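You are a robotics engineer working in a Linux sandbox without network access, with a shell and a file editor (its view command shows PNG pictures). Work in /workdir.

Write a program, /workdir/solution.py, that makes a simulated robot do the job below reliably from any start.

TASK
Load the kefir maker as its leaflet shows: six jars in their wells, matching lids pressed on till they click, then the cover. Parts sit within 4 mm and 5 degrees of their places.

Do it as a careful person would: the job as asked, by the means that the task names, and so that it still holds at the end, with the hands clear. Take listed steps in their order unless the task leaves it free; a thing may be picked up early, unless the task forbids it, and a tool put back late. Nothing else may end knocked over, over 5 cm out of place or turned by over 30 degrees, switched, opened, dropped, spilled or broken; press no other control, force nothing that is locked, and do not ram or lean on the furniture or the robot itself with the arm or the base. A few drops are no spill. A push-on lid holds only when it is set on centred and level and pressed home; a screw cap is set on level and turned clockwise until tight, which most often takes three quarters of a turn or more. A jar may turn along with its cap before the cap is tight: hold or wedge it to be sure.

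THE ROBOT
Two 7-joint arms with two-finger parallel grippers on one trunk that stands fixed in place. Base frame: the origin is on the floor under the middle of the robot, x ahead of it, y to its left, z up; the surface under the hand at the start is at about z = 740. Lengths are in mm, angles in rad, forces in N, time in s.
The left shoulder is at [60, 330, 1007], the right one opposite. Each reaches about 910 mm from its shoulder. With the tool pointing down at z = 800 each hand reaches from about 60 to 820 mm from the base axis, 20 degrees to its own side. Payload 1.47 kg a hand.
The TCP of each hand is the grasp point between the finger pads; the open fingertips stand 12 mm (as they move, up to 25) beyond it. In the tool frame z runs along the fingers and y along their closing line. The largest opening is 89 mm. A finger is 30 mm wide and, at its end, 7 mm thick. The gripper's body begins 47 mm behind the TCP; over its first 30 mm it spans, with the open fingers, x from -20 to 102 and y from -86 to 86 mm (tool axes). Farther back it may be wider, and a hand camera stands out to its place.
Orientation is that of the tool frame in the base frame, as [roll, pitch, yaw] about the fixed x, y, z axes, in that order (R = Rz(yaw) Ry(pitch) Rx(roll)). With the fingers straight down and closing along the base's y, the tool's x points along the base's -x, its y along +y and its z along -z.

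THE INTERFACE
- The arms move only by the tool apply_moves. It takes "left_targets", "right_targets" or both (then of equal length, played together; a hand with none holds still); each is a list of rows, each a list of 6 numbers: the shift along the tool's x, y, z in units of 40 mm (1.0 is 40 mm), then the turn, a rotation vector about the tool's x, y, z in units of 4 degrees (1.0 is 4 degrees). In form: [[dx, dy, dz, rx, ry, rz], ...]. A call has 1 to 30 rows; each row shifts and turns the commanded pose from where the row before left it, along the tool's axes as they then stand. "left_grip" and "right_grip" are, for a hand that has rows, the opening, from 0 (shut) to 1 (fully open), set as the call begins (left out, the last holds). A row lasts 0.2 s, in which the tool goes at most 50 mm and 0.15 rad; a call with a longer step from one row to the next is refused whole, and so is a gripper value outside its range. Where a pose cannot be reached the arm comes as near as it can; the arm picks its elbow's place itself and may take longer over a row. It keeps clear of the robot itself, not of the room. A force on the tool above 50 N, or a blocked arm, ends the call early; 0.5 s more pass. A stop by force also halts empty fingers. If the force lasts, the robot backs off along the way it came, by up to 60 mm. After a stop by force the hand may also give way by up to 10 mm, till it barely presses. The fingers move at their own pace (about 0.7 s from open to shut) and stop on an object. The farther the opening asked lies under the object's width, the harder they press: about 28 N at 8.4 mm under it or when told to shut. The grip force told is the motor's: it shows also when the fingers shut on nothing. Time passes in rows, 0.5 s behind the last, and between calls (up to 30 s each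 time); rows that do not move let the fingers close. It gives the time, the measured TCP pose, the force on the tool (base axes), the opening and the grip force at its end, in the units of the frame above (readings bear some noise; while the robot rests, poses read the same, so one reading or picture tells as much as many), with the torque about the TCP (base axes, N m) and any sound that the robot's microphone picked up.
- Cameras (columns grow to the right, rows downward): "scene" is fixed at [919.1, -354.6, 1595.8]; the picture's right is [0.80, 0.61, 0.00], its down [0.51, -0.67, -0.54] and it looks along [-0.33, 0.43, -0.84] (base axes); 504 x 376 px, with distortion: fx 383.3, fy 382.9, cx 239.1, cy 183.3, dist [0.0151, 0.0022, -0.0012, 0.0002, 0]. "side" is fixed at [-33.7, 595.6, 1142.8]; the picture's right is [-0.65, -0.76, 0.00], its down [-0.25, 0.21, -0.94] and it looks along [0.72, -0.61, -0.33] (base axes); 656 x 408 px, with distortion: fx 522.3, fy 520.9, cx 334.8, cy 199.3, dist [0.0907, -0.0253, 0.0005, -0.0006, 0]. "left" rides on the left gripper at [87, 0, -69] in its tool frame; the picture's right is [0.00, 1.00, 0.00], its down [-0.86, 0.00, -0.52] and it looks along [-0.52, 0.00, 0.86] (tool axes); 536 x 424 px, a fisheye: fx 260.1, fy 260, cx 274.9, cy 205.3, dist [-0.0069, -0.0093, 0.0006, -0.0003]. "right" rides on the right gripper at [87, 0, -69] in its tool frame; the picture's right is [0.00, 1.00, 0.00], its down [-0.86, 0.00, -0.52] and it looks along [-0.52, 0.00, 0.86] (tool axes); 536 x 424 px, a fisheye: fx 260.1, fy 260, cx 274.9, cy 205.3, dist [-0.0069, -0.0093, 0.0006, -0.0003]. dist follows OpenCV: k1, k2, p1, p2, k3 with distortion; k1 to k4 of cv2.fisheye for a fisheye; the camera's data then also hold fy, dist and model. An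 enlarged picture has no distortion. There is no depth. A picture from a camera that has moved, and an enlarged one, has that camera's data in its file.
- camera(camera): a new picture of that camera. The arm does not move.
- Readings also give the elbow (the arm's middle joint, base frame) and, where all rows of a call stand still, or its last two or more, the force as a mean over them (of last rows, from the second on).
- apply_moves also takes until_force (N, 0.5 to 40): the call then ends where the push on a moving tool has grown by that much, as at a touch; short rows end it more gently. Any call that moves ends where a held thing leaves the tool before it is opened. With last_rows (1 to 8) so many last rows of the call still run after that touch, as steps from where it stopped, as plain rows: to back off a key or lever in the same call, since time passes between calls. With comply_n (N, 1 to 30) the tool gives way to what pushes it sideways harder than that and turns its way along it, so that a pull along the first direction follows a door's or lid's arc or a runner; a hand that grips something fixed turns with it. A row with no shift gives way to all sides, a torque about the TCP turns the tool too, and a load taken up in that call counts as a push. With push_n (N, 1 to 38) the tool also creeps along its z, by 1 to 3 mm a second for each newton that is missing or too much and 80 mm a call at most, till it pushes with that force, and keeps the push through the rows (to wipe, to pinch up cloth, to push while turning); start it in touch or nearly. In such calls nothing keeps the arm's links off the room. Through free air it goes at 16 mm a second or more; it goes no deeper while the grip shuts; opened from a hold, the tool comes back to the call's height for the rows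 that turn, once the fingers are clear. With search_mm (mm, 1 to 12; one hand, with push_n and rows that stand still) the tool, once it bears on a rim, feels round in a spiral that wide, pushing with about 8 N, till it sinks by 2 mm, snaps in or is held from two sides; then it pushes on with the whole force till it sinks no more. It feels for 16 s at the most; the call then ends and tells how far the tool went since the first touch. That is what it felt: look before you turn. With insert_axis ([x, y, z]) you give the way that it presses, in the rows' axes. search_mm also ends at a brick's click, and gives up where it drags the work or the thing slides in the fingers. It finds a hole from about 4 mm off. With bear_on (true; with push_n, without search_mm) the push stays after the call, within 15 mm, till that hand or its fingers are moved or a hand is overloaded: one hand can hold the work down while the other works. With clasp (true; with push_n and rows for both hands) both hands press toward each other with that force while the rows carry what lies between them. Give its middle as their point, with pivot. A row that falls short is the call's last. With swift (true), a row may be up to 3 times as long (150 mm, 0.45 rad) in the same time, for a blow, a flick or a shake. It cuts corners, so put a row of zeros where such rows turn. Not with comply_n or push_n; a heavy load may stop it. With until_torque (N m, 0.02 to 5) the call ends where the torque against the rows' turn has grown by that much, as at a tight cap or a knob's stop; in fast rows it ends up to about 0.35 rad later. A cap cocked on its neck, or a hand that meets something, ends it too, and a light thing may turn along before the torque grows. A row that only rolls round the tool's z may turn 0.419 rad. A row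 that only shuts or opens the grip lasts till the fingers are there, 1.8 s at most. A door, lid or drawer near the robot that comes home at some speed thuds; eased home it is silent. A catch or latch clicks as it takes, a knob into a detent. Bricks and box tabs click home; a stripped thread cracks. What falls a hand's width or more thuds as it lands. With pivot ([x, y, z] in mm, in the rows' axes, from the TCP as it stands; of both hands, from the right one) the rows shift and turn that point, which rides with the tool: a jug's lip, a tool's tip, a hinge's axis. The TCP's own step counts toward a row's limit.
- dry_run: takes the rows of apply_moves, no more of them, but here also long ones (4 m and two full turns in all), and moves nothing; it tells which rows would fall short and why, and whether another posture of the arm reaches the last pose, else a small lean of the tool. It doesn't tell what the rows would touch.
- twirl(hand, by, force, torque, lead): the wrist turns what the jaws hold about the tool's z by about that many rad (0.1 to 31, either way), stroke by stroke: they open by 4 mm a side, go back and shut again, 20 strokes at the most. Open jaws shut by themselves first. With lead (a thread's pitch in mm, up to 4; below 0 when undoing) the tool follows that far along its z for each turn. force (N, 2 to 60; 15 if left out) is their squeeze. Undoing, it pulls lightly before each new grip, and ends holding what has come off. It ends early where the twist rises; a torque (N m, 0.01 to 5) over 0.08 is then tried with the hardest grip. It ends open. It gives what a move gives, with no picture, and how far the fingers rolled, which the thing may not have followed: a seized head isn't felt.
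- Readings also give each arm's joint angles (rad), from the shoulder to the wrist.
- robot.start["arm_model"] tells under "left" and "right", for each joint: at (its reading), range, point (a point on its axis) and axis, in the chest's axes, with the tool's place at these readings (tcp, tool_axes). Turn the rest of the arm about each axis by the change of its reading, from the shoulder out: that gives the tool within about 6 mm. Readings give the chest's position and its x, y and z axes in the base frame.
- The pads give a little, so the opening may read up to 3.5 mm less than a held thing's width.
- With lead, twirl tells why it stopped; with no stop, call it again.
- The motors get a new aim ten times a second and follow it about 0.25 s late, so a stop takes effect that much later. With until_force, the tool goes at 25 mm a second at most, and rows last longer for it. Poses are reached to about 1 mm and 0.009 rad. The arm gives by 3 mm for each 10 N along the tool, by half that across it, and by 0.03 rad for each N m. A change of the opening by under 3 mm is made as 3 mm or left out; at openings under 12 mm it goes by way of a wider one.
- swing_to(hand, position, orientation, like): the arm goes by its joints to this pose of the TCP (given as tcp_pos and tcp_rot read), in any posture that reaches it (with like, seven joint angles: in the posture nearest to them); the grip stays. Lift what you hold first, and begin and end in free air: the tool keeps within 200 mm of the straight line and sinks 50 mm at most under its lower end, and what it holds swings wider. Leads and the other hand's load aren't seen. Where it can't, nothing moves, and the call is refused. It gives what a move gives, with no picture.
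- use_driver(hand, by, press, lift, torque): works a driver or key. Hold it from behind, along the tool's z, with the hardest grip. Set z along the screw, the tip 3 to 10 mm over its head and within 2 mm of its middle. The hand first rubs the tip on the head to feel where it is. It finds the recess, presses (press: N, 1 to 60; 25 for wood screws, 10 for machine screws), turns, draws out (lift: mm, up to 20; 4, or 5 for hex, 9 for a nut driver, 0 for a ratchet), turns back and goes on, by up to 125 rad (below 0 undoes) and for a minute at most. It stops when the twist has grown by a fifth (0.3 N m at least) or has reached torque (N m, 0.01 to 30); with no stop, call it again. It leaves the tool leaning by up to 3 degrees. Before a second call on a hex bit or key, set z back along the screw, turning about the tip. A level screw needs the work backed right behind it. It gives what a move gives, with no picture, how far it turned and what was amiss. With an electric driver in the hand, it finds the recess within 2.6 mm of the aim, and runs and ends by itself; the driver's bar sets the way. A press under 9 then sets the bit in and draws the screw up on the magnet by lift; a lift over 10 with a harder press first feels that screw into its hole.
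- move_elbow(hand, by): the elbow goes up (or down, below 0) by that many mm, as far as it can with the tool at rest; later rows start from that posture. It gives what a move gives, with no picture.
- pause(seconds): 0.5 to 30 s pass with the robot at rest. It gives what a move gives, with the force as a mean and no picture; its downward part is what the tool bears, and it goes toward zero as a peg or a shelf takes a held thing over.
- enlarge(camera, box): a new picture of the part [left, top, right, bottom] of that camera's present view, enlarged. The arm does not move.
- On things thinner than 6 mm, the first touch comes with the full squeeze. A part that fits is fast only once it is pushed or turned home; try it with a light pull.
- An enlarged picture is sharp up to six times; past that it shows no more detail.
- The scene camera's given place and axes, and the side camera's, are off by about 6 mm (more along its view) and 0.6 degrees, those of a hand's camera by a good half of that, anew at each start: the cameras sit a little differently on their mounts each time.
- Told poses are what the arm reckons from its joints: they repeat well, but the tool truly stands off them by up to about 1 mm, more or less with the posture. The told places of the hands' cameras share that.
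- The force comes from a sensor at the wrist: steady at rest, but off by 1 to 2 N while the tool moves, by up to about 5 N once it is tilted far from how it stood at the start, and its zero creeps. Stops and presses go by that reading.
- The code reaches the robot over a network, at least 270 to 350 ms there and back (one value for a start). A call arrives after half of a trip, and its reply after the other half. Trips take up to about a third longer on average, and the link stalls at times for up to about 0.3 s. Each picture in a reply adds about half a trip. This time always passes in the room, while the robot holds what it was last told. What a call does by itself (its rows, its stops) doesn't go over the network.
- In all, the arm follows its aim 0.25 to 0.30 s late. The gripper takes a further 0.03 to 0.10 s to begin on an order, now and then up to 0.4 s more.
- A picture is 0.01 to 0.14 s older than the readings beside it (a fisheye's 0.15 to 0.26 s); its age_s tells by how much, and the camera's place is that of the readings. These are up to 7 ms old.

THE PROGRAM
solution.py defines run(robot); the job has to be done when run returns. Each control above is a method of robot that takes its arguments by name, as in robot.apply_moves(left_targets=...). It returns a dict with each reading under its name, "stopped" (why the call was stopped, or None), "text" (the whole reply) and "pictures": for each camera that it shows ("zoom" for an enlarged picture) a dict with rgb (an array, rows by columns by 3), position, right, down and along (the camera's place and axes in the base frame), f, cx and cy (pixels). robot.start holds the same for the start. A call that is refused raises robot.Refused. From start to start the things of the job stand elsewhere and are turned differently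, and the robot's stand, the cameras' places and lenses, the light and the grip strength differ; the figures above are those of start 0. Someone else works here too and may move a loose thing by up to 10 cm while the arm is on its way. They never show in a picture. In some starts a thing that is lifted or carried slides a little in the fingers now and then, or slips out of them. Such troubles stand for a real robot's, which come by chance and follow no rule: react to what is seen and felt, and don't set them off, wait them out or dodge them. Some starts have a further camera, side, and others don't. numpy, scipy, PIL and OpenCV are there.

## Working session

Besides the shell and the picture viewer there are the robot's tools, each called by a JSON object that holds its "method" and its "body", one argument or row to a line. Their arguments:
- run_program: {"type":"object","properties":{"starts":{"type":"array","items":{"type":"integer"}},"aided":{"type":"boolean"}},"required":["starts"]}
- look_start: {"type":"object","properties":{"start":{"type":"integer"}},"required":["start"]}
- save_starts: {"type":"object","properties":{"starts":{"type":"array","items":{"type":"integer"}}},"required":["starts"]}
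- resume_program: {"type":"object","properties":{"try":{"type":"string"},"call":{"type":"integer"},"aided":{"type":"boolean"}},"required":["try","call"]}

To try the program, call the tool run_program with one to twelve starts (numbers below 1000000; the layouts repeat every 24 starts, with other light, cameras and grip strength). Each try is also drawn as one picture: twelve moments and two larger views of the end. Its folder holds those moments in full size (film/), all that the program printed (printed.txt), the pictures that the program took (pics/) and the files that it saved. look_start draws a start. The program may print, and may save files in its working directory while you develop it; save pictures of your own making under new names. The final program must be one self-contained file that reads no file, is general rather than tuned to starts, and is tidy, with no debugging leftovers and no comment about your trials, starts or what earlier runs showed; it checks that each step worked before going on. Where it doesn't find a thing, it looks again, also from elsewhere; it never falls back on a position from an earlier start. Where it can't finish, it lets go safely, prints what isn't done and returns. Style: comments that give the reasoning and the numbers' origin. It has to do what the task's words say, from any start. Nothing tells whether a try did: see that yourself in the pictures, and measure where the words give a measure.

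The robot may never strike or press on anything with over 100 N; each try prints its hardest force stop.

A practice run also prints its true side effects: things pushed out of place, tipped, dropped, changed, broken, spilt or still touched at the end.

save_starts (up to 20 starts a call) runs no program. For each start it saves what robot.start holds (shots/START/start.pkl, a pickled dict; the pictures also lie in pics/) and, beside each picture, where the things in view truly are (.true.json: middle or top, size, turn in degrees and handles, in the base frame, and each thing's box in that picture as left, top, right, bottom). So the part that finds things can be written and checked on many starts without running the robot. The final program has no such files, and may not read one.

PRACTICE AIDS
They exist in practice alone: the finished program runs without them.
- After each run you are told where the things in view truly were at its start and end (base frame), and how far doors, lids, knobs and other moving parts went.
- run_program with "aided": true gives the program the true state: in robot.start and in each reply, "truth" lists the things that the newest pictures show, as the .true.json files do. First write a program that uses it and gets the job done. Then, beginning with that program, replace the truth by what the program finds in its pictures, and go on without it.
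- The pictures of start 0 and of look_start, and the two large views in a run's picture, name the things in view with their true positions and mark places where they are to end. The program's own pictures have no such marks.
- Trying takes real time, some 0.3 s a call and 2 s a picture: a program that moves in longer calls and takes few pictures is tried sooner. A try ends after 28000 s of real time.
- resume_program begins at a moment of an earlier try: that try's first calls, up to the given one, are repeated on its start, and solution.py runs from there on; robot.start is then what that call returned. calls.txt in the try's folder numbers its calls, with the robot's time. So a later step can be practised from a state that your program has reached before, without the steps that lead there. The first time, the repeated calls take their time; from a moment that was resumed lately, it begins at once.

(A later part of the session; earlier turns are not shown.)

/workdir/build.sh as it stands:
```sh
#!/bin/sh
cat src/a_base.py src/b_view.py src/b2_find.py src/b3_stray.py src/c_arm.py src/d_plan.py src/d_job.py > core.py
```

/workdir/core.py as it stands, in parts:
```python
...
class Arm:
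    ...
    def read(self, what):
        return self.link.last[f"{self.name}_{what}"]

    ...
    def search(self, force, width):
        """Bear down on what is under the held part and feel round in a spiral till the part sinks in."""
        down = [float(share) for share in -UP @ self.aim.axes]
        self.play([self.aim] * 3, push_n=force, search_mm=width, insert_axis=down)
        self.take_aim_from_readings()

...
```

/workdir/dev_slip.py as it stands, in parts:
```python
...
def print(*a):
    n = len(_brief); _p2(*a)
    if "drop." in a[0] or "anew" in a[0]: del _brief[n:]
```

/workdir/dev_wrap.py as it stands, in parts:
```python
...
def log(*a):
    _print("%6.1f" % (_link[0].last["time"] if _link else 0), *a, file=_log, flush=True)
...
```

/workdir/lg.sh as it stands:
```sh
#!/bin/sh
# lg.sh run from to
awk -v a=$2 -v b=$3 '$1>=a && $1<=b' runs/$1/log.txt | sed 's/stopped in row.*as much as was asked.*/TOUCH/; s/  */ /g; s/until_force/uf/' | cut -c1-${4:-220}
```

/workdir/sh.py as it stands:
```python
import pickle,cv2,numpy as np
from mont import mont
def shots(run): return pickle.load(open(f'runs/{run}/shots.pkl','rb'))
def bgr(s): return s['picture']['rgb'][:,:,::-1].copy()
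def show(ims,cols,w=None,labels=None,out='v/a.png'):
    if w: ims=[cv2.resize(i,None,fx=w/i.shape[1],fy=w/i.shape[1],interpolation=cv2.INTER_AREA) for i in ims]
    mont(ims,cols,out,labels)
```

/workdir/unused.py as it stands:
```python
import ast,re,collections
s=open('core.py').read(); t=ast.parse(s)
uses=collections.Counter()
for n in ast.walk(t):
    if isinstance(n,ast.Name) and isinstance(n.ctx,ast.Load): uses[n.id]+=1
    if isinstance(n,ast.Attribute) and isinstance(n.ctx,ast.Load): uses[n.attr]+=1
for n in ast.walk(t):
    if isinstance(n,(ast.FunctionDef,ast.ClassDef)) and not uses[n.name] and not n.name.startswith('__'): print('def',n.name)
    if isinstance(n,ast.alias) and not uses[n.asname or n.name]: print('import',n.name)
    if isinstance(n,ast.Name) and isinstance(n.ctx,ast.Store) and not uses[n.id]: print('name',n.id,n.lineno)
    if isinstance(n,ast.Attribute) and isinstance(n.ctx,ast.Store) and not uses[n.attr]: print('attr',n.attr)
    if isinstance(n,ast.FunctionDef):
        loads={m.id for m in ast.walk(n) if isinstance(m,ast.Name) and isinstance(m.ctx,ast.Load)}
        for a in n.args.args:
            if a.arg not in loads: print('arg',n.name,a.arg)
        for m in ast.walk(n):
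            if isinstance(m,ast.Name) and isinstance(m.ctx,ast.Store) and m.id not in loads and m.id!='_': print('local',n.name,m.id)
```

{"method": "run_program", "body": {
  "starts": [36,39,43,44,45,46,47,48],
  "aided": true
}}

```text
start 36: the program ran to its end; ended at 2583 s after 1062 calls; force stops 0; side effects: none; picture: runs/028_start36/film.png
truly, at the start (base frame, mm): kefir maker middle [591.0, -59.0, 767.0], turned -89.0 degrees; kefir maker cover middle [788.0, 154.0, 782.0], turned -89.0 degrees; cherry kefir jar middle [701.0, -301.0, 775.0], turned 17.0 degrees; cherry kefir jar middle [814.0, -265.0, 775.0], turned 63.0 degrees; plain kefir jar middle [611.0, -315.0, 775.0], turned -94.0 degrees; plain kefir jar middle [750.0, -182.0, 775.0], turned 166.0 degrees; apricot kefir jar middle [596.0, -238.0, 775.0], turned 9.0 degrees; apricot kefir jar middle [474.0, -331.0, 775.0], turned -8.0 degrees; kefir jar lid middle [572.0, 156.0, 747.0], turned 101.0 degrees; kefir jar lid middle [433.0, 110.0, 747.0], turned 51.0 degrees; kefir jar lid middle [748.0, -71.0, 747.0], turned -87.0 degrees; kefir jar lid middle [655.0, 189.0, 747.0], turned 82.0 degrees; kefir jar lid middle [503.0, 243.0, 747.0], turned 0.0 degrees; kefir jar lid middle [652.0, 112.0, 747.0], turned 90.0 degrees; corner post middle [510.0, -412.0, 797.0], turned -90.0 degrees; corner post middle [510.0, -454.0, 797.0], turned -90.0 degrees
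truly, at the end (base frame, mm): kefir maker middle [591.0, -59.0, 767.0], turned -89.0 degrees; kefir maker cover middle [788.0, 154.0, 782.0], turned -89.0 degrees; cherry kefir jar middle [625.0, 13.0, 793.0], turned 17.0 degrees; cherry kefir jar middle [554.0, 11.0, 793.0], turned 63.0 degrees; plain kefir jar middle [555.0, -61.0, 793.0], turned -94.0 degrees; plain kefir jar middle [627.0, -59.0, 793.0], turned -164.0 degrees; apricot kefir jar middle [557.0, -132.0, 793.0], turned 9.0 degrees; apricot kefir jar middle [629.0, -129.0, 793.0], turned -31.0 degrees; kefir jar lid middle [554.0, 11.0, 825.0], turned 101.0 degrees; kefir jar lid middle [625.0, 13.0, 825.0], turned -118.0 degrees; kefir jar lid middle [650.0, -192.0, 768.0], turned 151.0 degrees; kefir jar lid middle [627.0, -59.0, 825.0], turned 0.0 degrees; kefir jar lid middle [557.0, -132.0, 825.0], turned 3.0 degrees; kefir jar lid middle [629.0, -129.0, 825.0], turned 91.0 degrees; corner post middle [510.0, -454.0, 797.0], turned -90.0 degrees; corner post middle [510.0, -412.0, 797.0], turned -90.0 degrees
 lid 0/None z6 | 1921:no white lid can be brought to its place. | 1960:no white lid can be brought to its place. | lid 0/None z6 | 2038:no white lid can be brought to its place. | lid 0/None z6 | 2114:no white lid can be brought to its place. | 2155:no white lid can be brought to its place. | 2202:no white lid can be brought to its place. | lid 0/None z4 | 2287:no white lid can be brought to its place. | 2327:no white lid can be brought to its place. | lid 0/None z6 | 2408:no white lid can be brought to its place. | 2480:right arm fell short by 291 mm. | 2519:no white lid can be brought to its place. | 2566:no white lid can be brought to its place. | 2583:Not in place: white lid, green cover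 | elbow 912

start 39: the program ran to its end; ended at 1682 s after 702 calls; force stops 0; side effects: none; picture: runs/028_start39/film.png
truly, at the start (base frame, mm): kefir maker middle [538.0, 6.0, 767.0], turned -81.0 degrees; kefir maker cover middle [737.0, 290.0, 782.0], turned 87.0 degrees; cherry kefir jar middle [742.0, -167.0, 775.0], turned 31.0 degrees; cherry kefir jar middle [353.0, -117.0, 775.0], turned 177.0 degrees; plain kefir jar middle [430.0, -196.0, 775.0], turned -14.0 degrees; plain kefir jar middle [698.0, -14.0, 775.0], turned -54.0 degrees; apricot kefir jar middle [630.0, -207.0, 775.0], turned 149.0 degrees; apricot kefir jar middle [748.0, -347.0, 775.0], turned 176.0 degrees; kefir jar lid middle [704.0, 74.0, 747.0], turned -90.0 degrees; kefir jar lid middle [528.0, 284.0, 747.0], turned 94.0 degrees; kefir jar lid middle [559.0, 199.0, 747.0], turned 161.0 degrees; kefir jar lid middle [600.0, 317.0, 747.0], turned 89.0 degrees; kefir jar lid middle [332.0, 193.0, 747.0], turned 68.0 degrees; kefir jar lid middle [787.0, 100.0, 747.0], turned 70.0 degrees; corner post middle [460.0, -362.0, 797.0], turned -90.0 degrees; corner post middle [460.0, -404.0, 797.0], turned -90.0 degrees
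truly, at the end (base frame, mm): kefir maker middle [538.0, 6.0, 767.0], turned -81.0 degrees; kefir maker cover middle [540.0, 4.0, 829.0], turned 99.0 degrees; cherry kefir jar middle [563.0, 83.0, 793.0], turned 32.0 degrees; cherry kefir jar middle [492.0, 71.0, 793.0], turned -162.0 degrees; plain kefir jar middle [503.0, 0.0, 793.0], turned -15.0 degrees; plain kefir jar middle [573.0, 10.0, 793.0], turned -33.0 degrees; apricot kefir jar middle [584.0, -59.0, 793.0], turned 148.0 degrees; apricot kefir jar middle [513.0, -72.0, 793.0], turned -89.0 degrees; kefir jar lid middle [563.0, 83.0, 825.0], turned -90.0 degrees; kefir jar lid middle [492.0, 71.0, 825.0], turned 72.0 degrees; kefir jar lid middle [573.0, 10.0, 825.0], turned 180.0 degrees; kefir jar lid middle [503.0, 0.0, 825.0], turned 79.0 degrees; kefir jar lid middle [584.0, -59.0, 825.0], turned 67.0 degrees; kefir jar lid middle [513.0, -72.0, 825.0], turned 99.0 degrees; corner post middle [460.0, -446.0, 797.0], turned -90.0 degrees; corner post middle [460.0, -488.0, 797.0], turned -90.0 degrees
DROP | jar 90/90 z-5 | 222:held thing left tool; commanded pose is now  | jar 90/89 z-9 | 399:held thing left tool; commanded pose is now  | 454:pink jar is not where it was. | DROP | 579:pink jar is not where it was. | 636:pink jar is not where it was. | jar 180/170 z0 | jar 90/91 z-11 | DROP | DROP | jar 90/90 z-11 | 1682:The kefir maker is loaded and covered. | elbow 1091

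start 43: the program ran to its end; ended at 1029 s after 466 calls; force stops 0; side effects: none; picture: runs/028_start43/film.png
truly, at the start (base frame, mm): kefir maker middle [529.0, -12.0, 767.0], turned -84.0 degrees; kefir maker cover middle [743.0, 182.0, 782.0], turned -91.0 degrees; cherry kefir jar middle [584.0, -220.0, 775.0], turned -174.0 degrees; cherry kefir jar middle [379.0, -163.0, 775.0], turned -153.0 degrees; plain kefir jar middle [763.0, -208.0, 775.0], turned -1.0 degrees; plain kefir jar middle [715.0, -90.0, 775.0], turned -41.0 degrees; apricot kefir jar middle [425.0, -257.0, 775.0], turned -173.0 degrees; apricot kefir jar middle [770.0, -294.0, 775.0], turned -11.0 degrees; kefir jar lid middle [673.0, 8.0, 747.0], turned 171.0 degrees; kefir jar lid middle [358.0, 302.0, 747.0], turned -75.0 degrees; kefir jar lid middle [510.0, 179.0, 747.0], turned 98.0 degrees; kefir jar lid middle [596.0, 317.0, 747.0], turned 84.0 degrees; kefir jar lid middle [596.0, 188.0, 747.0], turned 39.0 degrees; kefir jar lid middle [301.0, 117.0, 747.0], turned -24.0 degrees; corner post middle [460.0, -362.0, 797.0], turned -90.0 degrees; corner post middle [460.0, -404.0, 797.0], turned -90.0 degrees
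truly, at the end (base frame, mm): kefir maker middle [530.0, -13.0, 767.0], turned -84.0 degrees; kefir maker cover middle [530.0, -13.0, 829.0], turned -84.0 degrees; cherry kefir jar middle [487.0, 55.0, 793.0], turned 176.0 degrees; cherry kefir jar middle [559.0, 64.0, 793.0], turned -154.0 degrees; plain kefir jar middle [565.0, -10.0, 793.0], turned 51.0 degrees; plain kefir jar middle [493.0, -17.0, 793.0], turned -19.0 degrees; apricot kefir jar middle [500.0, -88.0, 793.0], turned -173.0 degrees; apricot kefir jar middle [573.0, -80.0, 793.0], turned 9.0 degrees; kefir jar lid middle [487.0, 55.0, 825.0], turned 129.0 degrees; kefir jar lid middle [559.0, 63.0, 826.0], turned -75.0 degrees; kefir jar lid middle [493.0, -17.0, 825.0], turned 99.0 degrees; kefir jar lid middle [565.0, -10.0, 825.0], turned 84.0 degrees; kefir jar lid middle [500.0, -88.0, 825.0], turned 31.0 degrees; kefir jar lid middle [573.0, -80.0, 825.0], turned -24.0 degrees; corner post middle [460.0, -446.0, 797.0], turned -90.0 degrees; corner post middle [460.0, -488.0, 797.0], turned -90.0 degrees
109:pink jar is not where it was. | DROP | DROP | jar 0/2 z55 | DROP | DROP | 1029:The kefir maker is loaded and covered. | elbow 1142

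start 44: the program ran to its end; ended at 1532 s after 661 calls; force stops 0; side effects: none; picture: runs/028_start44/film.png
truly, at the start (base frame, mm): kefir maker middle [511.0, -80.0, 767.0], turned -104.0 degrees; kefir maker cover middle [742.0, 157.0, 782.0], turned -91.0 degrees; cherry kefir jar middle [449.0, -300.0, 775.0], turned 157.0 degrees; cherry kefir jar middle [689.0, -202.0, 775.0], turned -135.0 degrees; plain kefir jar middle [769.0, -392.0, 775.0], turned 87.0 degrees; plain kefir jar middle [773.0, -222.0, 775.0], turned -81.0 degrees; apricot kefir jar middle [646.0, -338.0, 775.0], turned 72.0 degrees; apricot kefir jar middle [782.0, -110.0, 775.0], turned -94.0 degrees; kefir jar lid middle [601.0, 138.0, 747.0], turned 94.0 degrees; kefir jar lid middle [399.0, 205.0, 747.0], turned 96.0 degrees; kefir jar lid middle [474.0, 109.0, 747.0], turned 95.0 degrees; kefir jar lid middle [603.0, 261.0, 747.0], turned 85.0 degrees; kefir jar lid middle [499.0, 203.0, 747.0], turned 15.0 degrees; kefir jar lid middle [682.0, -24.0, 747.0], turned -15.0 degrees; corner post middle [460.0, -412.0, 797.0], turned -90.0 degrees; corner post middle [460.0, -454.0, 797.0], turned -90.0 degrees
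truly, at the end (base frame, mm): kefir maker middle [511.0, -80.0, 767.0], turned -104.0 degrees; kefir maker cover middle [512.0, -79.0, 829.0], turned -104.0 degrees; cherry kefir jar middle [493.0, -1.0, 793.0], turned 158.0 degrees; cherry kefir jar middle [564.0, -19.0, 793.0], turned -130.0 degrees; plain kefir jar middle [546.0, -89.0, 793.0], turned -176.0 degrees; plain kefir jar middle [477.0, -71.0, 793.0], turned -81.0 degrees; apricot kefir jar middle [460.0, -140.0, 793.0], turned 72.0 degrees; apricot kefir jar middle [529.0, -157.0, 793.0], turned 3.0 degrees; kefir jar lid middle [493.0, -1.0, 825.0], turned 95.0 degrees; kefir jar lid middle [564.0, -19.0, 825.0], turned 96.0 degrees; kefir jar lid middle [477.0, -71.0, 825.0], turned 78.0 degrees; kefir jar lid middle [546.0, -89.0, 825.0], turned 78.0 degrees; kefir jar lid middle [460.0, -140.0, 825.0], turned 16.0 degrees; kefir jar lid middle [529.0, -157.0, 825.0], turned 77.0 degrees; corner post middle [460.0, -454.0, 797.0], turned -90.0 degrees; corner post middle [460.0, -412.0, 797.0], turned -90.0 degrees
DROP | DROP | DROP | 669:held thing left tool; commanded pose is now  | lid 87/95 z43 | lid 180/180 z0 | lid 90/87 z-12 | DROP | 1119:yellow lid lies upside down. | 1174:yellow lid lies upside down. | lid 180/180 z0 | lid 90/92 z-2 | 1531:The kefir maker is loaded and covered. | elbow 1066

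start 45: the program ran to its end; ended at 1457 s after 618 calls; force stops 0; side effects: none; picture: runs/028_start45/film.png
truly, at the start (base frame, mm): kefir maker middle [534.0, -53.0, 767.0], turned -85.0 degrees; kefir maker cover middle [740.0, 205.0, 782.0], turned -90.0 degrees; cherry kefir jar middle [691.0, -132.0, 775.0], turned -139.0 degrees; cherry kefir jar middle [782.0, -198.0, 775.0], turned -108.0 degrees; plain kefir jar middle [393.0, -284.0, 775.0], turned 83.0 degrees; plain kefir jar middle [786.0, -4.0, 775.0], turned -165.0 degrees; apricot kefir jar middle [641.0, -261.0, 775.0], turned -175.0 degrees; apricot kefir jar middle [748.0, -286.0, 775.0], turned -7.0 degrees; kefir jar lid middle [333.0, 274.0, 747.0], turned 55.0 degrees; kefir jar lid middle [485.0, 274.0, 747.0], turned 142.0 degrees; kefir jar lid middle [707.0, 20.0, 747.0], turned 85.0 degrees; kefir jar lid middle [589.0, 295.0, 747.0], turned 87.0 degrees; kefir jar lid middle [394.0, 123.0, 747.0], turned -94.0 degrees; kefir jar lid middle [512.0, 131.0, 747.0], turned 153.0 degrees; corner post middle [460.0, -362.0, 797.0], turned -90.0 degrees; corner post middle [460.0, -404.0, 797.0], turned -90.0 degrees
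truly, at the end (base frame, mm): kefir maker middle [535.0, -53.0, 767.0], turned -85.0 degrees; kefir maker cover middle [537.0, -54.0, 829.0], turned -85.0 degrees; cherry kefir jar middle [564.0, 23.0, 793.0], turned -139.0 degrees; cherry kefir jar middle [493.0, 15.0, 793.0], turned -109.0 degrees; plain kefir jar middle [500.0, -56.0, 793.0], turned 83.0 degrees; plain kefir jar middle [571.0, -50.0, 793.0], turned 57.0 degrees; apricot kefir jar middle [505.0, -128.0, 793.0], turned -175.0 degrees; apricot kefir jar middle [577.0, -122.0, 793.0], turned -3.0 degrees; kefir jar lid middle [493.0, 15.0, 825.0], turned 56.0 degrees; kefir jar lid middle [564.0, 23.0, 825.0], turned 174.0 degrees; kefir jar lid middle [571.0, -50.0, 825.0], turned 92.0 degrees; kefir jar lid middle [500.0, -56.0, 825.0], turned 97.0 degrees; kefir jar lid middle [505.0, -128.0, 825.0], turned -93.0 degrees; kefir jar lid middle [577.0, -122.0, 825.0], turned 150.0 degrees; corner post middle [460.0, -446.0, 797.0], turned -90.0 degrees; corner post middle [460.0, -488.0, 797.0], turned -90.0 degrees
DROP | jar 90/90 z-6 | jar 90/92 z-11 | jar 90/87 z-8 | DROP | lid 0/48 z18 | DROP | DROP | lid 111/111 z44 | lid 90/91 z-7 | 1456:The kefir maker is loaded and covered. | elbow 1092

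start 46: the program ran to its end; ended at 1413 s after 604 calls; force stops 0; side effects: none; picture: runs/028_start46/film.png
truly, at the start (base frame, mm): kefir maker middle [545.0, -65.0, 767.0], turned -90.0 degrees; kefir maker cover middle [740.0, 155.0, 782.0], turned -90.0 degrees; cherry kefir jar middle [543.0, -286.0, 775.0], turned -170.0 degrees; cherry kefir jar middle [394.0, -247.0, 775.0], turned 103.0 degrees; plain kefir jar middle [309.0, -252.0, 775.0], turned 7.0 degrees; plain kefir jar middle [692.0, -275.0, 775.0], turned 89.0 degrees; apricot kefir jar middle [811.0, -360.0, 775.0], turned -103.0 degrees; apricot kefir jar middle [751.0, -194.0, 775.0], turned -127.0 degrees; kefir jar lid middle [689.0, -89.0, 747.0], turned -16.0 degrees; kefir jar lid middle [314.0, 165.0, 747.0], turned 79.0 degrees; kefir jar lid middle [520.0, 112.0, 747.0], turned 90.0 degrees; kefir jar lid middle [572.0, 254.0, 747.0], turned 61.0 degrees; kefir jar lid middle [423.0, 166.0, 747.0], turned 37.0 degrees; kefir jar lid middle [602.0, 155.0, 747.0], turned -54.0 degrees; corner post middle [460.0, -412.0, 797.0], turned -90.0 degrees; corner post middle [460.0, -454.0, 797.0], turned -90.0 degrees
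truly, at the end (base frame, mm): kefir maker middle [545.0, -65.0, 767.0], turned -90.0 degrees; kefir maker cover middle [547.0, -67.0, 829.0], turned -90.0 degrees; cherry kefir jar middle [510.0, 8.0, 793.0], turned -170.0 degrees; cherry kefir jar middle [581.0, 7.0, 793.0], turned 103.0 degrees; plain kefir jar middle [509.0, -64.0, 793.0], turned 6.0 degrees; plain kefir jar middle [582.0, -65.0, 793.0], turned 89.0 degrees; apricot kefir jar middle [580.0, -137.0, 793.0], turned -136.0 degrees; apricot kefir jar middle [508.0, -136.0, 793.0], turned -61.0 degrees; kefir jar lid middle [581.0, 7.0, 825.0], turned -8.0 degrees; kefir jar lid middle [510.0, 8.0, 825.0], turned 79.0 degrees; kefir jar lid middle [509.0, -64.0, 825.0], turned 83.0 degrees; kefir jar lid middle [582.0, -65.0, 825.0], turned 61.0 degrees; kefir jar lid middle [508.0, -136.0, 825.0], turned 37.0 degrees; kefir jar lid middle [580.0, -137.0, 825.0], turned -69.0 degrees; corner post middle [459.0, -454.0, 797.0], turned -90.0 degrees; corner post middle [459.0, -412.0, 797.0], turned -90.0 degrees
DROP | DROP | jar 47/48 z24 | DROP | jar 90/89 z-2 | jar 90/91 z-10 | DROP | jar 90/92 z-5 | jar 90/87 z-6 | 1412:The kefir maker is loaded and covered. | elbow 1083

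start 47: the program ran to its end; ended at 1625 s after 674 calls; force stops 0; side effects: none; picture: runs/028_start47/film.png
truly, at the start (base frame, mm): kefir maker middle [530.0, 55.0, 767.0], turned -97.0 degrees; kefir maker cover middle [740.0, 255.0, 782.0], turned -90.0 degrees; cherry kefir jar middle [470.0, -240.0, 775.0], turned 76.0 degrees; cherry kefir jar middle [565.0, -213.0, 775.0], turned 38.0 degrees; plain kefir jar middle [898.0, -221.0, 775.0], turned -153.0 degrees; plain kefir jar middle [690.0, -151.0, 775.0], turned -3.0 degrees; apricot kefir jar middle [595.0, -128.0, 775.0], turned -86.0 degrees; apricot kefir jar middle [800.0, -172.0, 775.0], turned 22.0 degrees; kefir jar lid middle [515.0, 283.0, 747.0], turned 170.0 degrees; kefir jar lid middle [679.0, 63.0, 747.0], turned 92.0 degrees; kefir jar lid middle [695.0, -33.0, 747.0], turned -152.0 degrees; kefir jar lid middle [344.0, 226.0, 747.0], turned -85.0 degrees; kefir jar lid middle [362.0, 327.0, 747.0], turned 5.0 degrees; kefir jar lid middle [617.0, 292.0, 747.0], turned -180.0 degrees; corner post middle [460.0, -312.0, 797.0], turned -90.0 degrees; corner post middle [460.0, -354.0, 797.0], turned -90.0 degrees
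truly, at the end (base frame, mm): kefir maker middle [531.0, 55.0, 767.0], turned -97.0 degrees; kefir maker cover middle [531.0, 56.0, 829.0], turned -97.0 degrees; cherry kefir jar middle [575.0, 123.0, 793.0], turned 64.0 degrees; cherry kefir jar middle [505.0, 132.0, 793.0], turned 38.0 degrees; plain kefir jar middle [566.0, 51.0, 793.0], turned -19.0 degrees; plain kefir jar middle [496.0, 60.0, 793.0], turned 132.0 degrees; apricot kefir jar middle [486.0, -12.0, 793.0], turned -86.0 degrees; apricot kefir jar middle [558.0, -22.0, 793.0], turned 139.0 degrees; kefir jar lid middle [505.0, 132.0, 825.0], turned 170.0 degrees; kefir jar lid middle [575.0, 123.0, 825.0], turned 92.0 degrees; kefir jar lid middle [566.0, 51.0, 825.0], turned -166.0 degrees; kefir jar lid middle [496.0, 60.0, 825.0], turned -85.0 degrees; kefir jar lid middle [486.0, -12.0, 825.0], turned 4.0 degrees; kefir jar lid middle [558.0, -22.0, 825.0], turned 128.0 degrees; corner post middle [460.0, -438.0, 797.0], turned -90.0 degrees; corner post middle [460.0, -396.0, 797.0], turned -90.0 degrees
DROP | jar 61/58 z27 | DROP | jar 90/94 z-7 | 508:held thing left tool; commanded pose is now  | DROP | 667:white jar is not where it was. | 723:white jar is not where it was. | jar 180/178 z0 | jar 90/81 z-11 | DROP | jar 90/92 z-5 | 1625:The kefir maker is loaded and covered. | elbow 1065

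start 48: the program ran to its end; ended at 3759 s after 1548 calls; force stops 0; side effects: none; picture: runs/028_start48/film.png
truly, at the start (base frame, mm): kefir maker middle [453.0, 19.0, 767.0], turned -178.0 degrees; kefir maker cover middle [790.0, 205.0, 782.0], turned -90.0 degrees; cherry kefir jar middle [826.0, -3.0, 775.0], turned -71.0 degrees; cherry kefir jar middle [562.0, -140.0, 775.0], turned 139.0 degrees; plain kefir jar middle [636.0, -19.0, 775.0], turned -172.0 degrees; plain kefir jar middle [633.0, -258.0, 775.0], turned 27.0 degrees; apricot kefir jar middle [794.0, -197.0, 775.0], turned 32.0 degrees; apricot kefir jar middle [665.0, -115.0, 775.0], turned -81.0 degrees; kefir jar lid middle [385.0, 202.0, 747.0], turned -66.0 degrees; kefir jar lid middle [652.0, 173.0, 747.0], turned 99.0 degrees; kefir jar lid middle [482.0, 164.0, 747.0], turned -180.0 degrees; kefir jar lid middle [649.0, 280.0, 747.0], turned -3.0 degrees; kefir jar lid middle [562.0, 243.0, 747.0], turned 92.0 degrees; kefir jar lid middle [638.0, 78.0, 747.0], turned 18.0 degrees; corner post middle [510.0, -362.0, 797.0], turned -90.0 degrees; corner post middle [510.0, -404.0, 797.0], turned -90.0 degrees
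truly, at the end (base frame, mm): kefir maker middle [454.0, 18.0, 767.0], turned -178.0 degrees; kefir maker cover middle [790.0, 205.0, 782.0], turned -90.0 degrees; cherry kefir jar middle [525.0, 57.0, 794.0], turned -17.0 degrees; cherry kefir jar middle [528.0, -16.0, 795.0], turned 137.0 degrees; plain kefir jar middle [454.0, -19.0, 793.0], turned -173.0 degrees; plain kefir jar middle [452.0, 55.0, 794.0], turned 28.0 degrees; apricot kefir jar middle [380.0, 53.0, 793.0], turned -21.0 degrees; apricot kefir jar middle [382.0, -20.0, 793.0], turned -86.0 degrees; kefir jar lid middle [525.0, 57.0, 825.0], turned -62.0 degrees; kefir jar lid middle [490.0, 18.0, 813.0], turned 88.0 degrees; kefir jar lid middle [454.0, -19.0, 825.0], turned 172.0 degrees; kefir jar lid middle [452.0, 55.0, 825.0], turned -6.0 degrees; kefir jar lid middle [380.0, 53.0, 825.0], turned 92.0 degrees; kefir jar lid middle [382.0, -20.0, 825.0], turned 18.0 degrees; corner post middle [510.0, -446.0, 797.0], turned -90.0 degrees; corner post middle [510.0, -488.0, 797.0], turned -90.0 degrees
e brought to its place. | lid 17/19 z58 | lid 0/3 z77 | lid 17/17 z58 | 3049:no pink lid can be brought to its place. | lid 17/19 z58 | lid 0/1 z77 | lid 17/23 z58 | 3174:no pink lid can be brought to its place. | lid 17/20 z58 | lid 17/23 z58 | 3273:no pink lid can be brought to its place. | lid 17/22 z58 | lid 17/17 z58 | lid 0/3 z77 | 3400:no pink lid can be brought to its place. | lid 17/28 z58 | lid 17/18 z58 | lid 17/17 z58 | 3525:no pink lid can be brought to its place. | lid 17/18 z58 | lid 17/17 z58 | 3624:no pink lid can be brought to its place. | lid 17/22 z58 | lid 17/21 z58 | lid 17/17 z58 | 3751:no pink lid can be brought to its place. | 3759:Not in place: pink lid, green cover |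 elbow 1072
```

```bash
cd /workdir; sh lg.sh 028_start36 2405 2495 190 | grep -v "shot\|find_parts" | head -24; grep "LOW ELBOW" runs/028_start36/log.txt | sed 's/  */ /g' | cut -c1-140 | awk '{print}' | head -12
cat > e27.py <<'E'
from dv import *
import glob,re
for d in sorted(glob.glob('runs/02[78]*')):
    run=d[5:]; L=open(d+'/log.txt').read().split('\n'); S=shots(run)
    I=[i for i,l in enumerate(L) if 'sight [cover' in l]
    if not I: continue
    i=I[-1]; n=int([re.search(r'shot (\d+)',l)[1] for l in L[:i] if ' shot ' in l][-1])
    f=lambda x:np.array([float(a) for a in x.split()])
    held,goal=map(f,re.findall(r'cover\[([^\]]*)\]',L[i]))
    T=lambda s,name:np.array([t for t in s['truth'] if t['name']==name][0]['centre'])
    rest='\n'.join(L[i:i+8]); P=re.search(r'insert P\[([^\]]*)\]/(\S+)/(\S+)',rest); ins=f(re.search(r'inserted \[([^\]]*)\]',rest)[1])
    seen=re.search(r'measure \[cover.*=> cover\[([^\]]*)\]',rest)
    print(run,S[n]['hand'][0],P[2],P[3],'held err',(held-T(S[n],'kefir maker cover'))[:2],'goal err',(goal-T(S[n],'kefir maker'))[:2],'ins',ins,'final',(T(S[n+1],'kefir maker cover')-T(S[n+1],'kefir maker'))[:2],'seen',seen and (f(seen[1])-goal)[:2])
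E
python3 e27.py
```

```text
2408.3 measure_stray [white lid[ 504.3 -430.4 773. ] lean 87.0] => None
2408.3 truth corner post [510.0, -412.0, 797.0] 0 err None
2408.3 choose => None
2408.3 ** Looking again, for no white lid can be brought to its place.
2447.4 spot_maker [] => F[592. -60. 740.]/90.0
2447.4 fit_maker [F[591. -59. 740.]/-88.5, 10.00] => F[591.2 -59.2 740. ]/-88.5
2447.4 measure [cover[787.5 153.8 740. ], 6.00] => cover[787.5 153.8 740. ]
2447.4 spot_strays [F[591.2 -59.2 740. ]/-88.5] => [white lid[ 230.4 -194.7 762.4] lean 119.8]
2479.3 LOW ELBOW right [13.9, -608.9, 915.1] [274.7, -199.4, 935.9] [ 72.9 -115.2 -46.6 180.9 -65.1 86.5 32.4]
2480.4 LOW ELBOW right [13.0, -608.0, 912.9] [272.5, -200.4, 937.0] [ 72.7 -115.7 -45.7 181. -64.1 86.9 32.2]
2480.4 ** Looking again, for the right arm fell short by 291 mm.
2481.4 LOW ELBOW right [13.0, -608.0, 912.9] [272.6, -200.4, 936.9] [ 72.7 -115.7 -45.7 180.9 -64.2 86.9 32.2]
2482.7 LOW ELBOW right [12.0, -607.7, 913.0] [272.6, -200.5, 936.4] [ 72.5 -115.7 -45.9 181. -64.3 86.9 32.1]
 645.8 LOW ELBOW left [225.0, 573.8, 965.0] [383.8, 8.0, 908.6] [113.9 -97.6 -93.7 143.5 -69.3 39.2 -32.9]
 652.1 LOW ELBOW left [228.1, 566.9, 942.9] [383.9, 8.0, 784.5] [ 115.9 -98.4 -113.7 139.1 -76.8 28. -43.2]
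 653.4 LOW ELBOW left [228.1, 566.9, 942.9] [383.9, 8.0, 784.4] [ 115.9 -98.4 -113.7 139.1 -76.8 28. -43.2]
 655.9 LOW ELBOW left [227.1, 575.0, 982.1] [383.8, 7.6, 895.8] [114.2 -93.8 -96.5 143.7 -67.3 34.8 -35.4]
 657.2 LOW ELBOW left [228.0, 575.1, 987.0] [384.1, 7.6, 909.2] [114.2 -93.3 -94.2 143.8 -65.8 35.6 -34.7]
2479.3 LOW ELBOW right [13.9, -608.9, 915.1] [274.7, -199.4, 935.9] [ 72.9 -115.2 -46.6 180.9 -65.1 86.5 32.4]
2480.4 LOW ELBOW right [13.0, -608.0, 912.9] [272.5, -200.4, 937.0] [ 72.7 -115.7 -45.7 181. -64.1 86.9 32.2]
2481.4 LOW ELBOW right [13.0, -608.0, 912.9] [272.6, -200.4, 936.9] [ 72.7 -115.7 -45.7 180.9 -64.2 86.9 32.2]
2482.7 LOW ELBOW right [12.0, -607.7, 913.0] [272.6, -200.5, 936.4] [ 72.5 -115.7 -45.9 181. -64.3 86.9 32.1]
027_start35 l -51 10 held err [-2.4  1. ] goal err [ 0.4 -0.3] ins [ 0.5 -0.5 -0.6] final [0. 0.] seen [-0.6  0.3]
027_start40 l 43 10 held err [-0.8 -1.1] goal err [ 0.  -0.4] ins [-0.7 -0.9 -0.1] final [1. 0.] seen [-0.1 -1.4]
027_start41 l -66 10 held err [-0.6 -0.1] goal err [-0.6 -0.9] ins [ 0.4  0.4 -0.7] final [ 0. -1.] seen [ 0.  -0.2]
027_start42 l -22 10 held err [-1.8  0.5] goal err [-0.6  0.1] ins [ 1.9 -0.8  0.3] final [ 1. -1.] seen [ 0.5 -0.2]
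028_start39 l -34 10 held err [-1.2  2.1] goal err [ 0.  -0.4] ins [-0.4 -0.9 -1.7] final [ 2. -2.] seen [ 1.6 -0.9]
028_start43 l -8 10 held err [-0.5  0.8] goal err [-0.7  0.7] ins [ 0.3 -0.4  0.9] final [0. 0.] seen [ 0.7 -0.5]
028_start44 l -27 10 held err [-0.2  0.2] goal err [0.  0.7] ins [0.3 0.8 0.2] final [1. 1.] seen [0.5 0.3]
028_start45 l -24 10 held err [0.8 0.5] goal err [1.1 0.3] ins [-1.  -0.7 -0. ] final [ 2. -1.] seen [ 1.4 -0.4]
028_start46 l -16 10 held err [-0.7  0.2] goal err [-0.3 -0.1] ins [1.2 0.2 0.1] final [ 2. -2.] seen [ 1.2 -1.4]
028_start47 l -30 10 held err [-0.4  0.6] goal err [-0.6  0.2] ins [ 0.7 -0.6 -0.1] final [0. 1.] seen [0.1 0.5]
```

```bash
cd /workdir && sh build.sh && wc -l core.py src/*.py && awk 'length>120' core.py | head && python3 unused.py; ls runs | tail -5
```

```text
  1663 core.py
   201 src/a_base.py
   213 src/b2_find.py
   140 src/b3_stray.py
   293 src/b_view.py
   250 src/c_arm.py
   370 src/d_job.py
   196 src/d_plan.py
  3326 total
def run
arg way_to self
arg descend self
arg insert self
name _ 640
name _ 782
name _ 504
name _ 706
name _ 630
name _ 797
name _ 523
name _ 528
name _ 459
name _ 459
028_start44
028_start45
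028_start46
028_start47
028_start48
```

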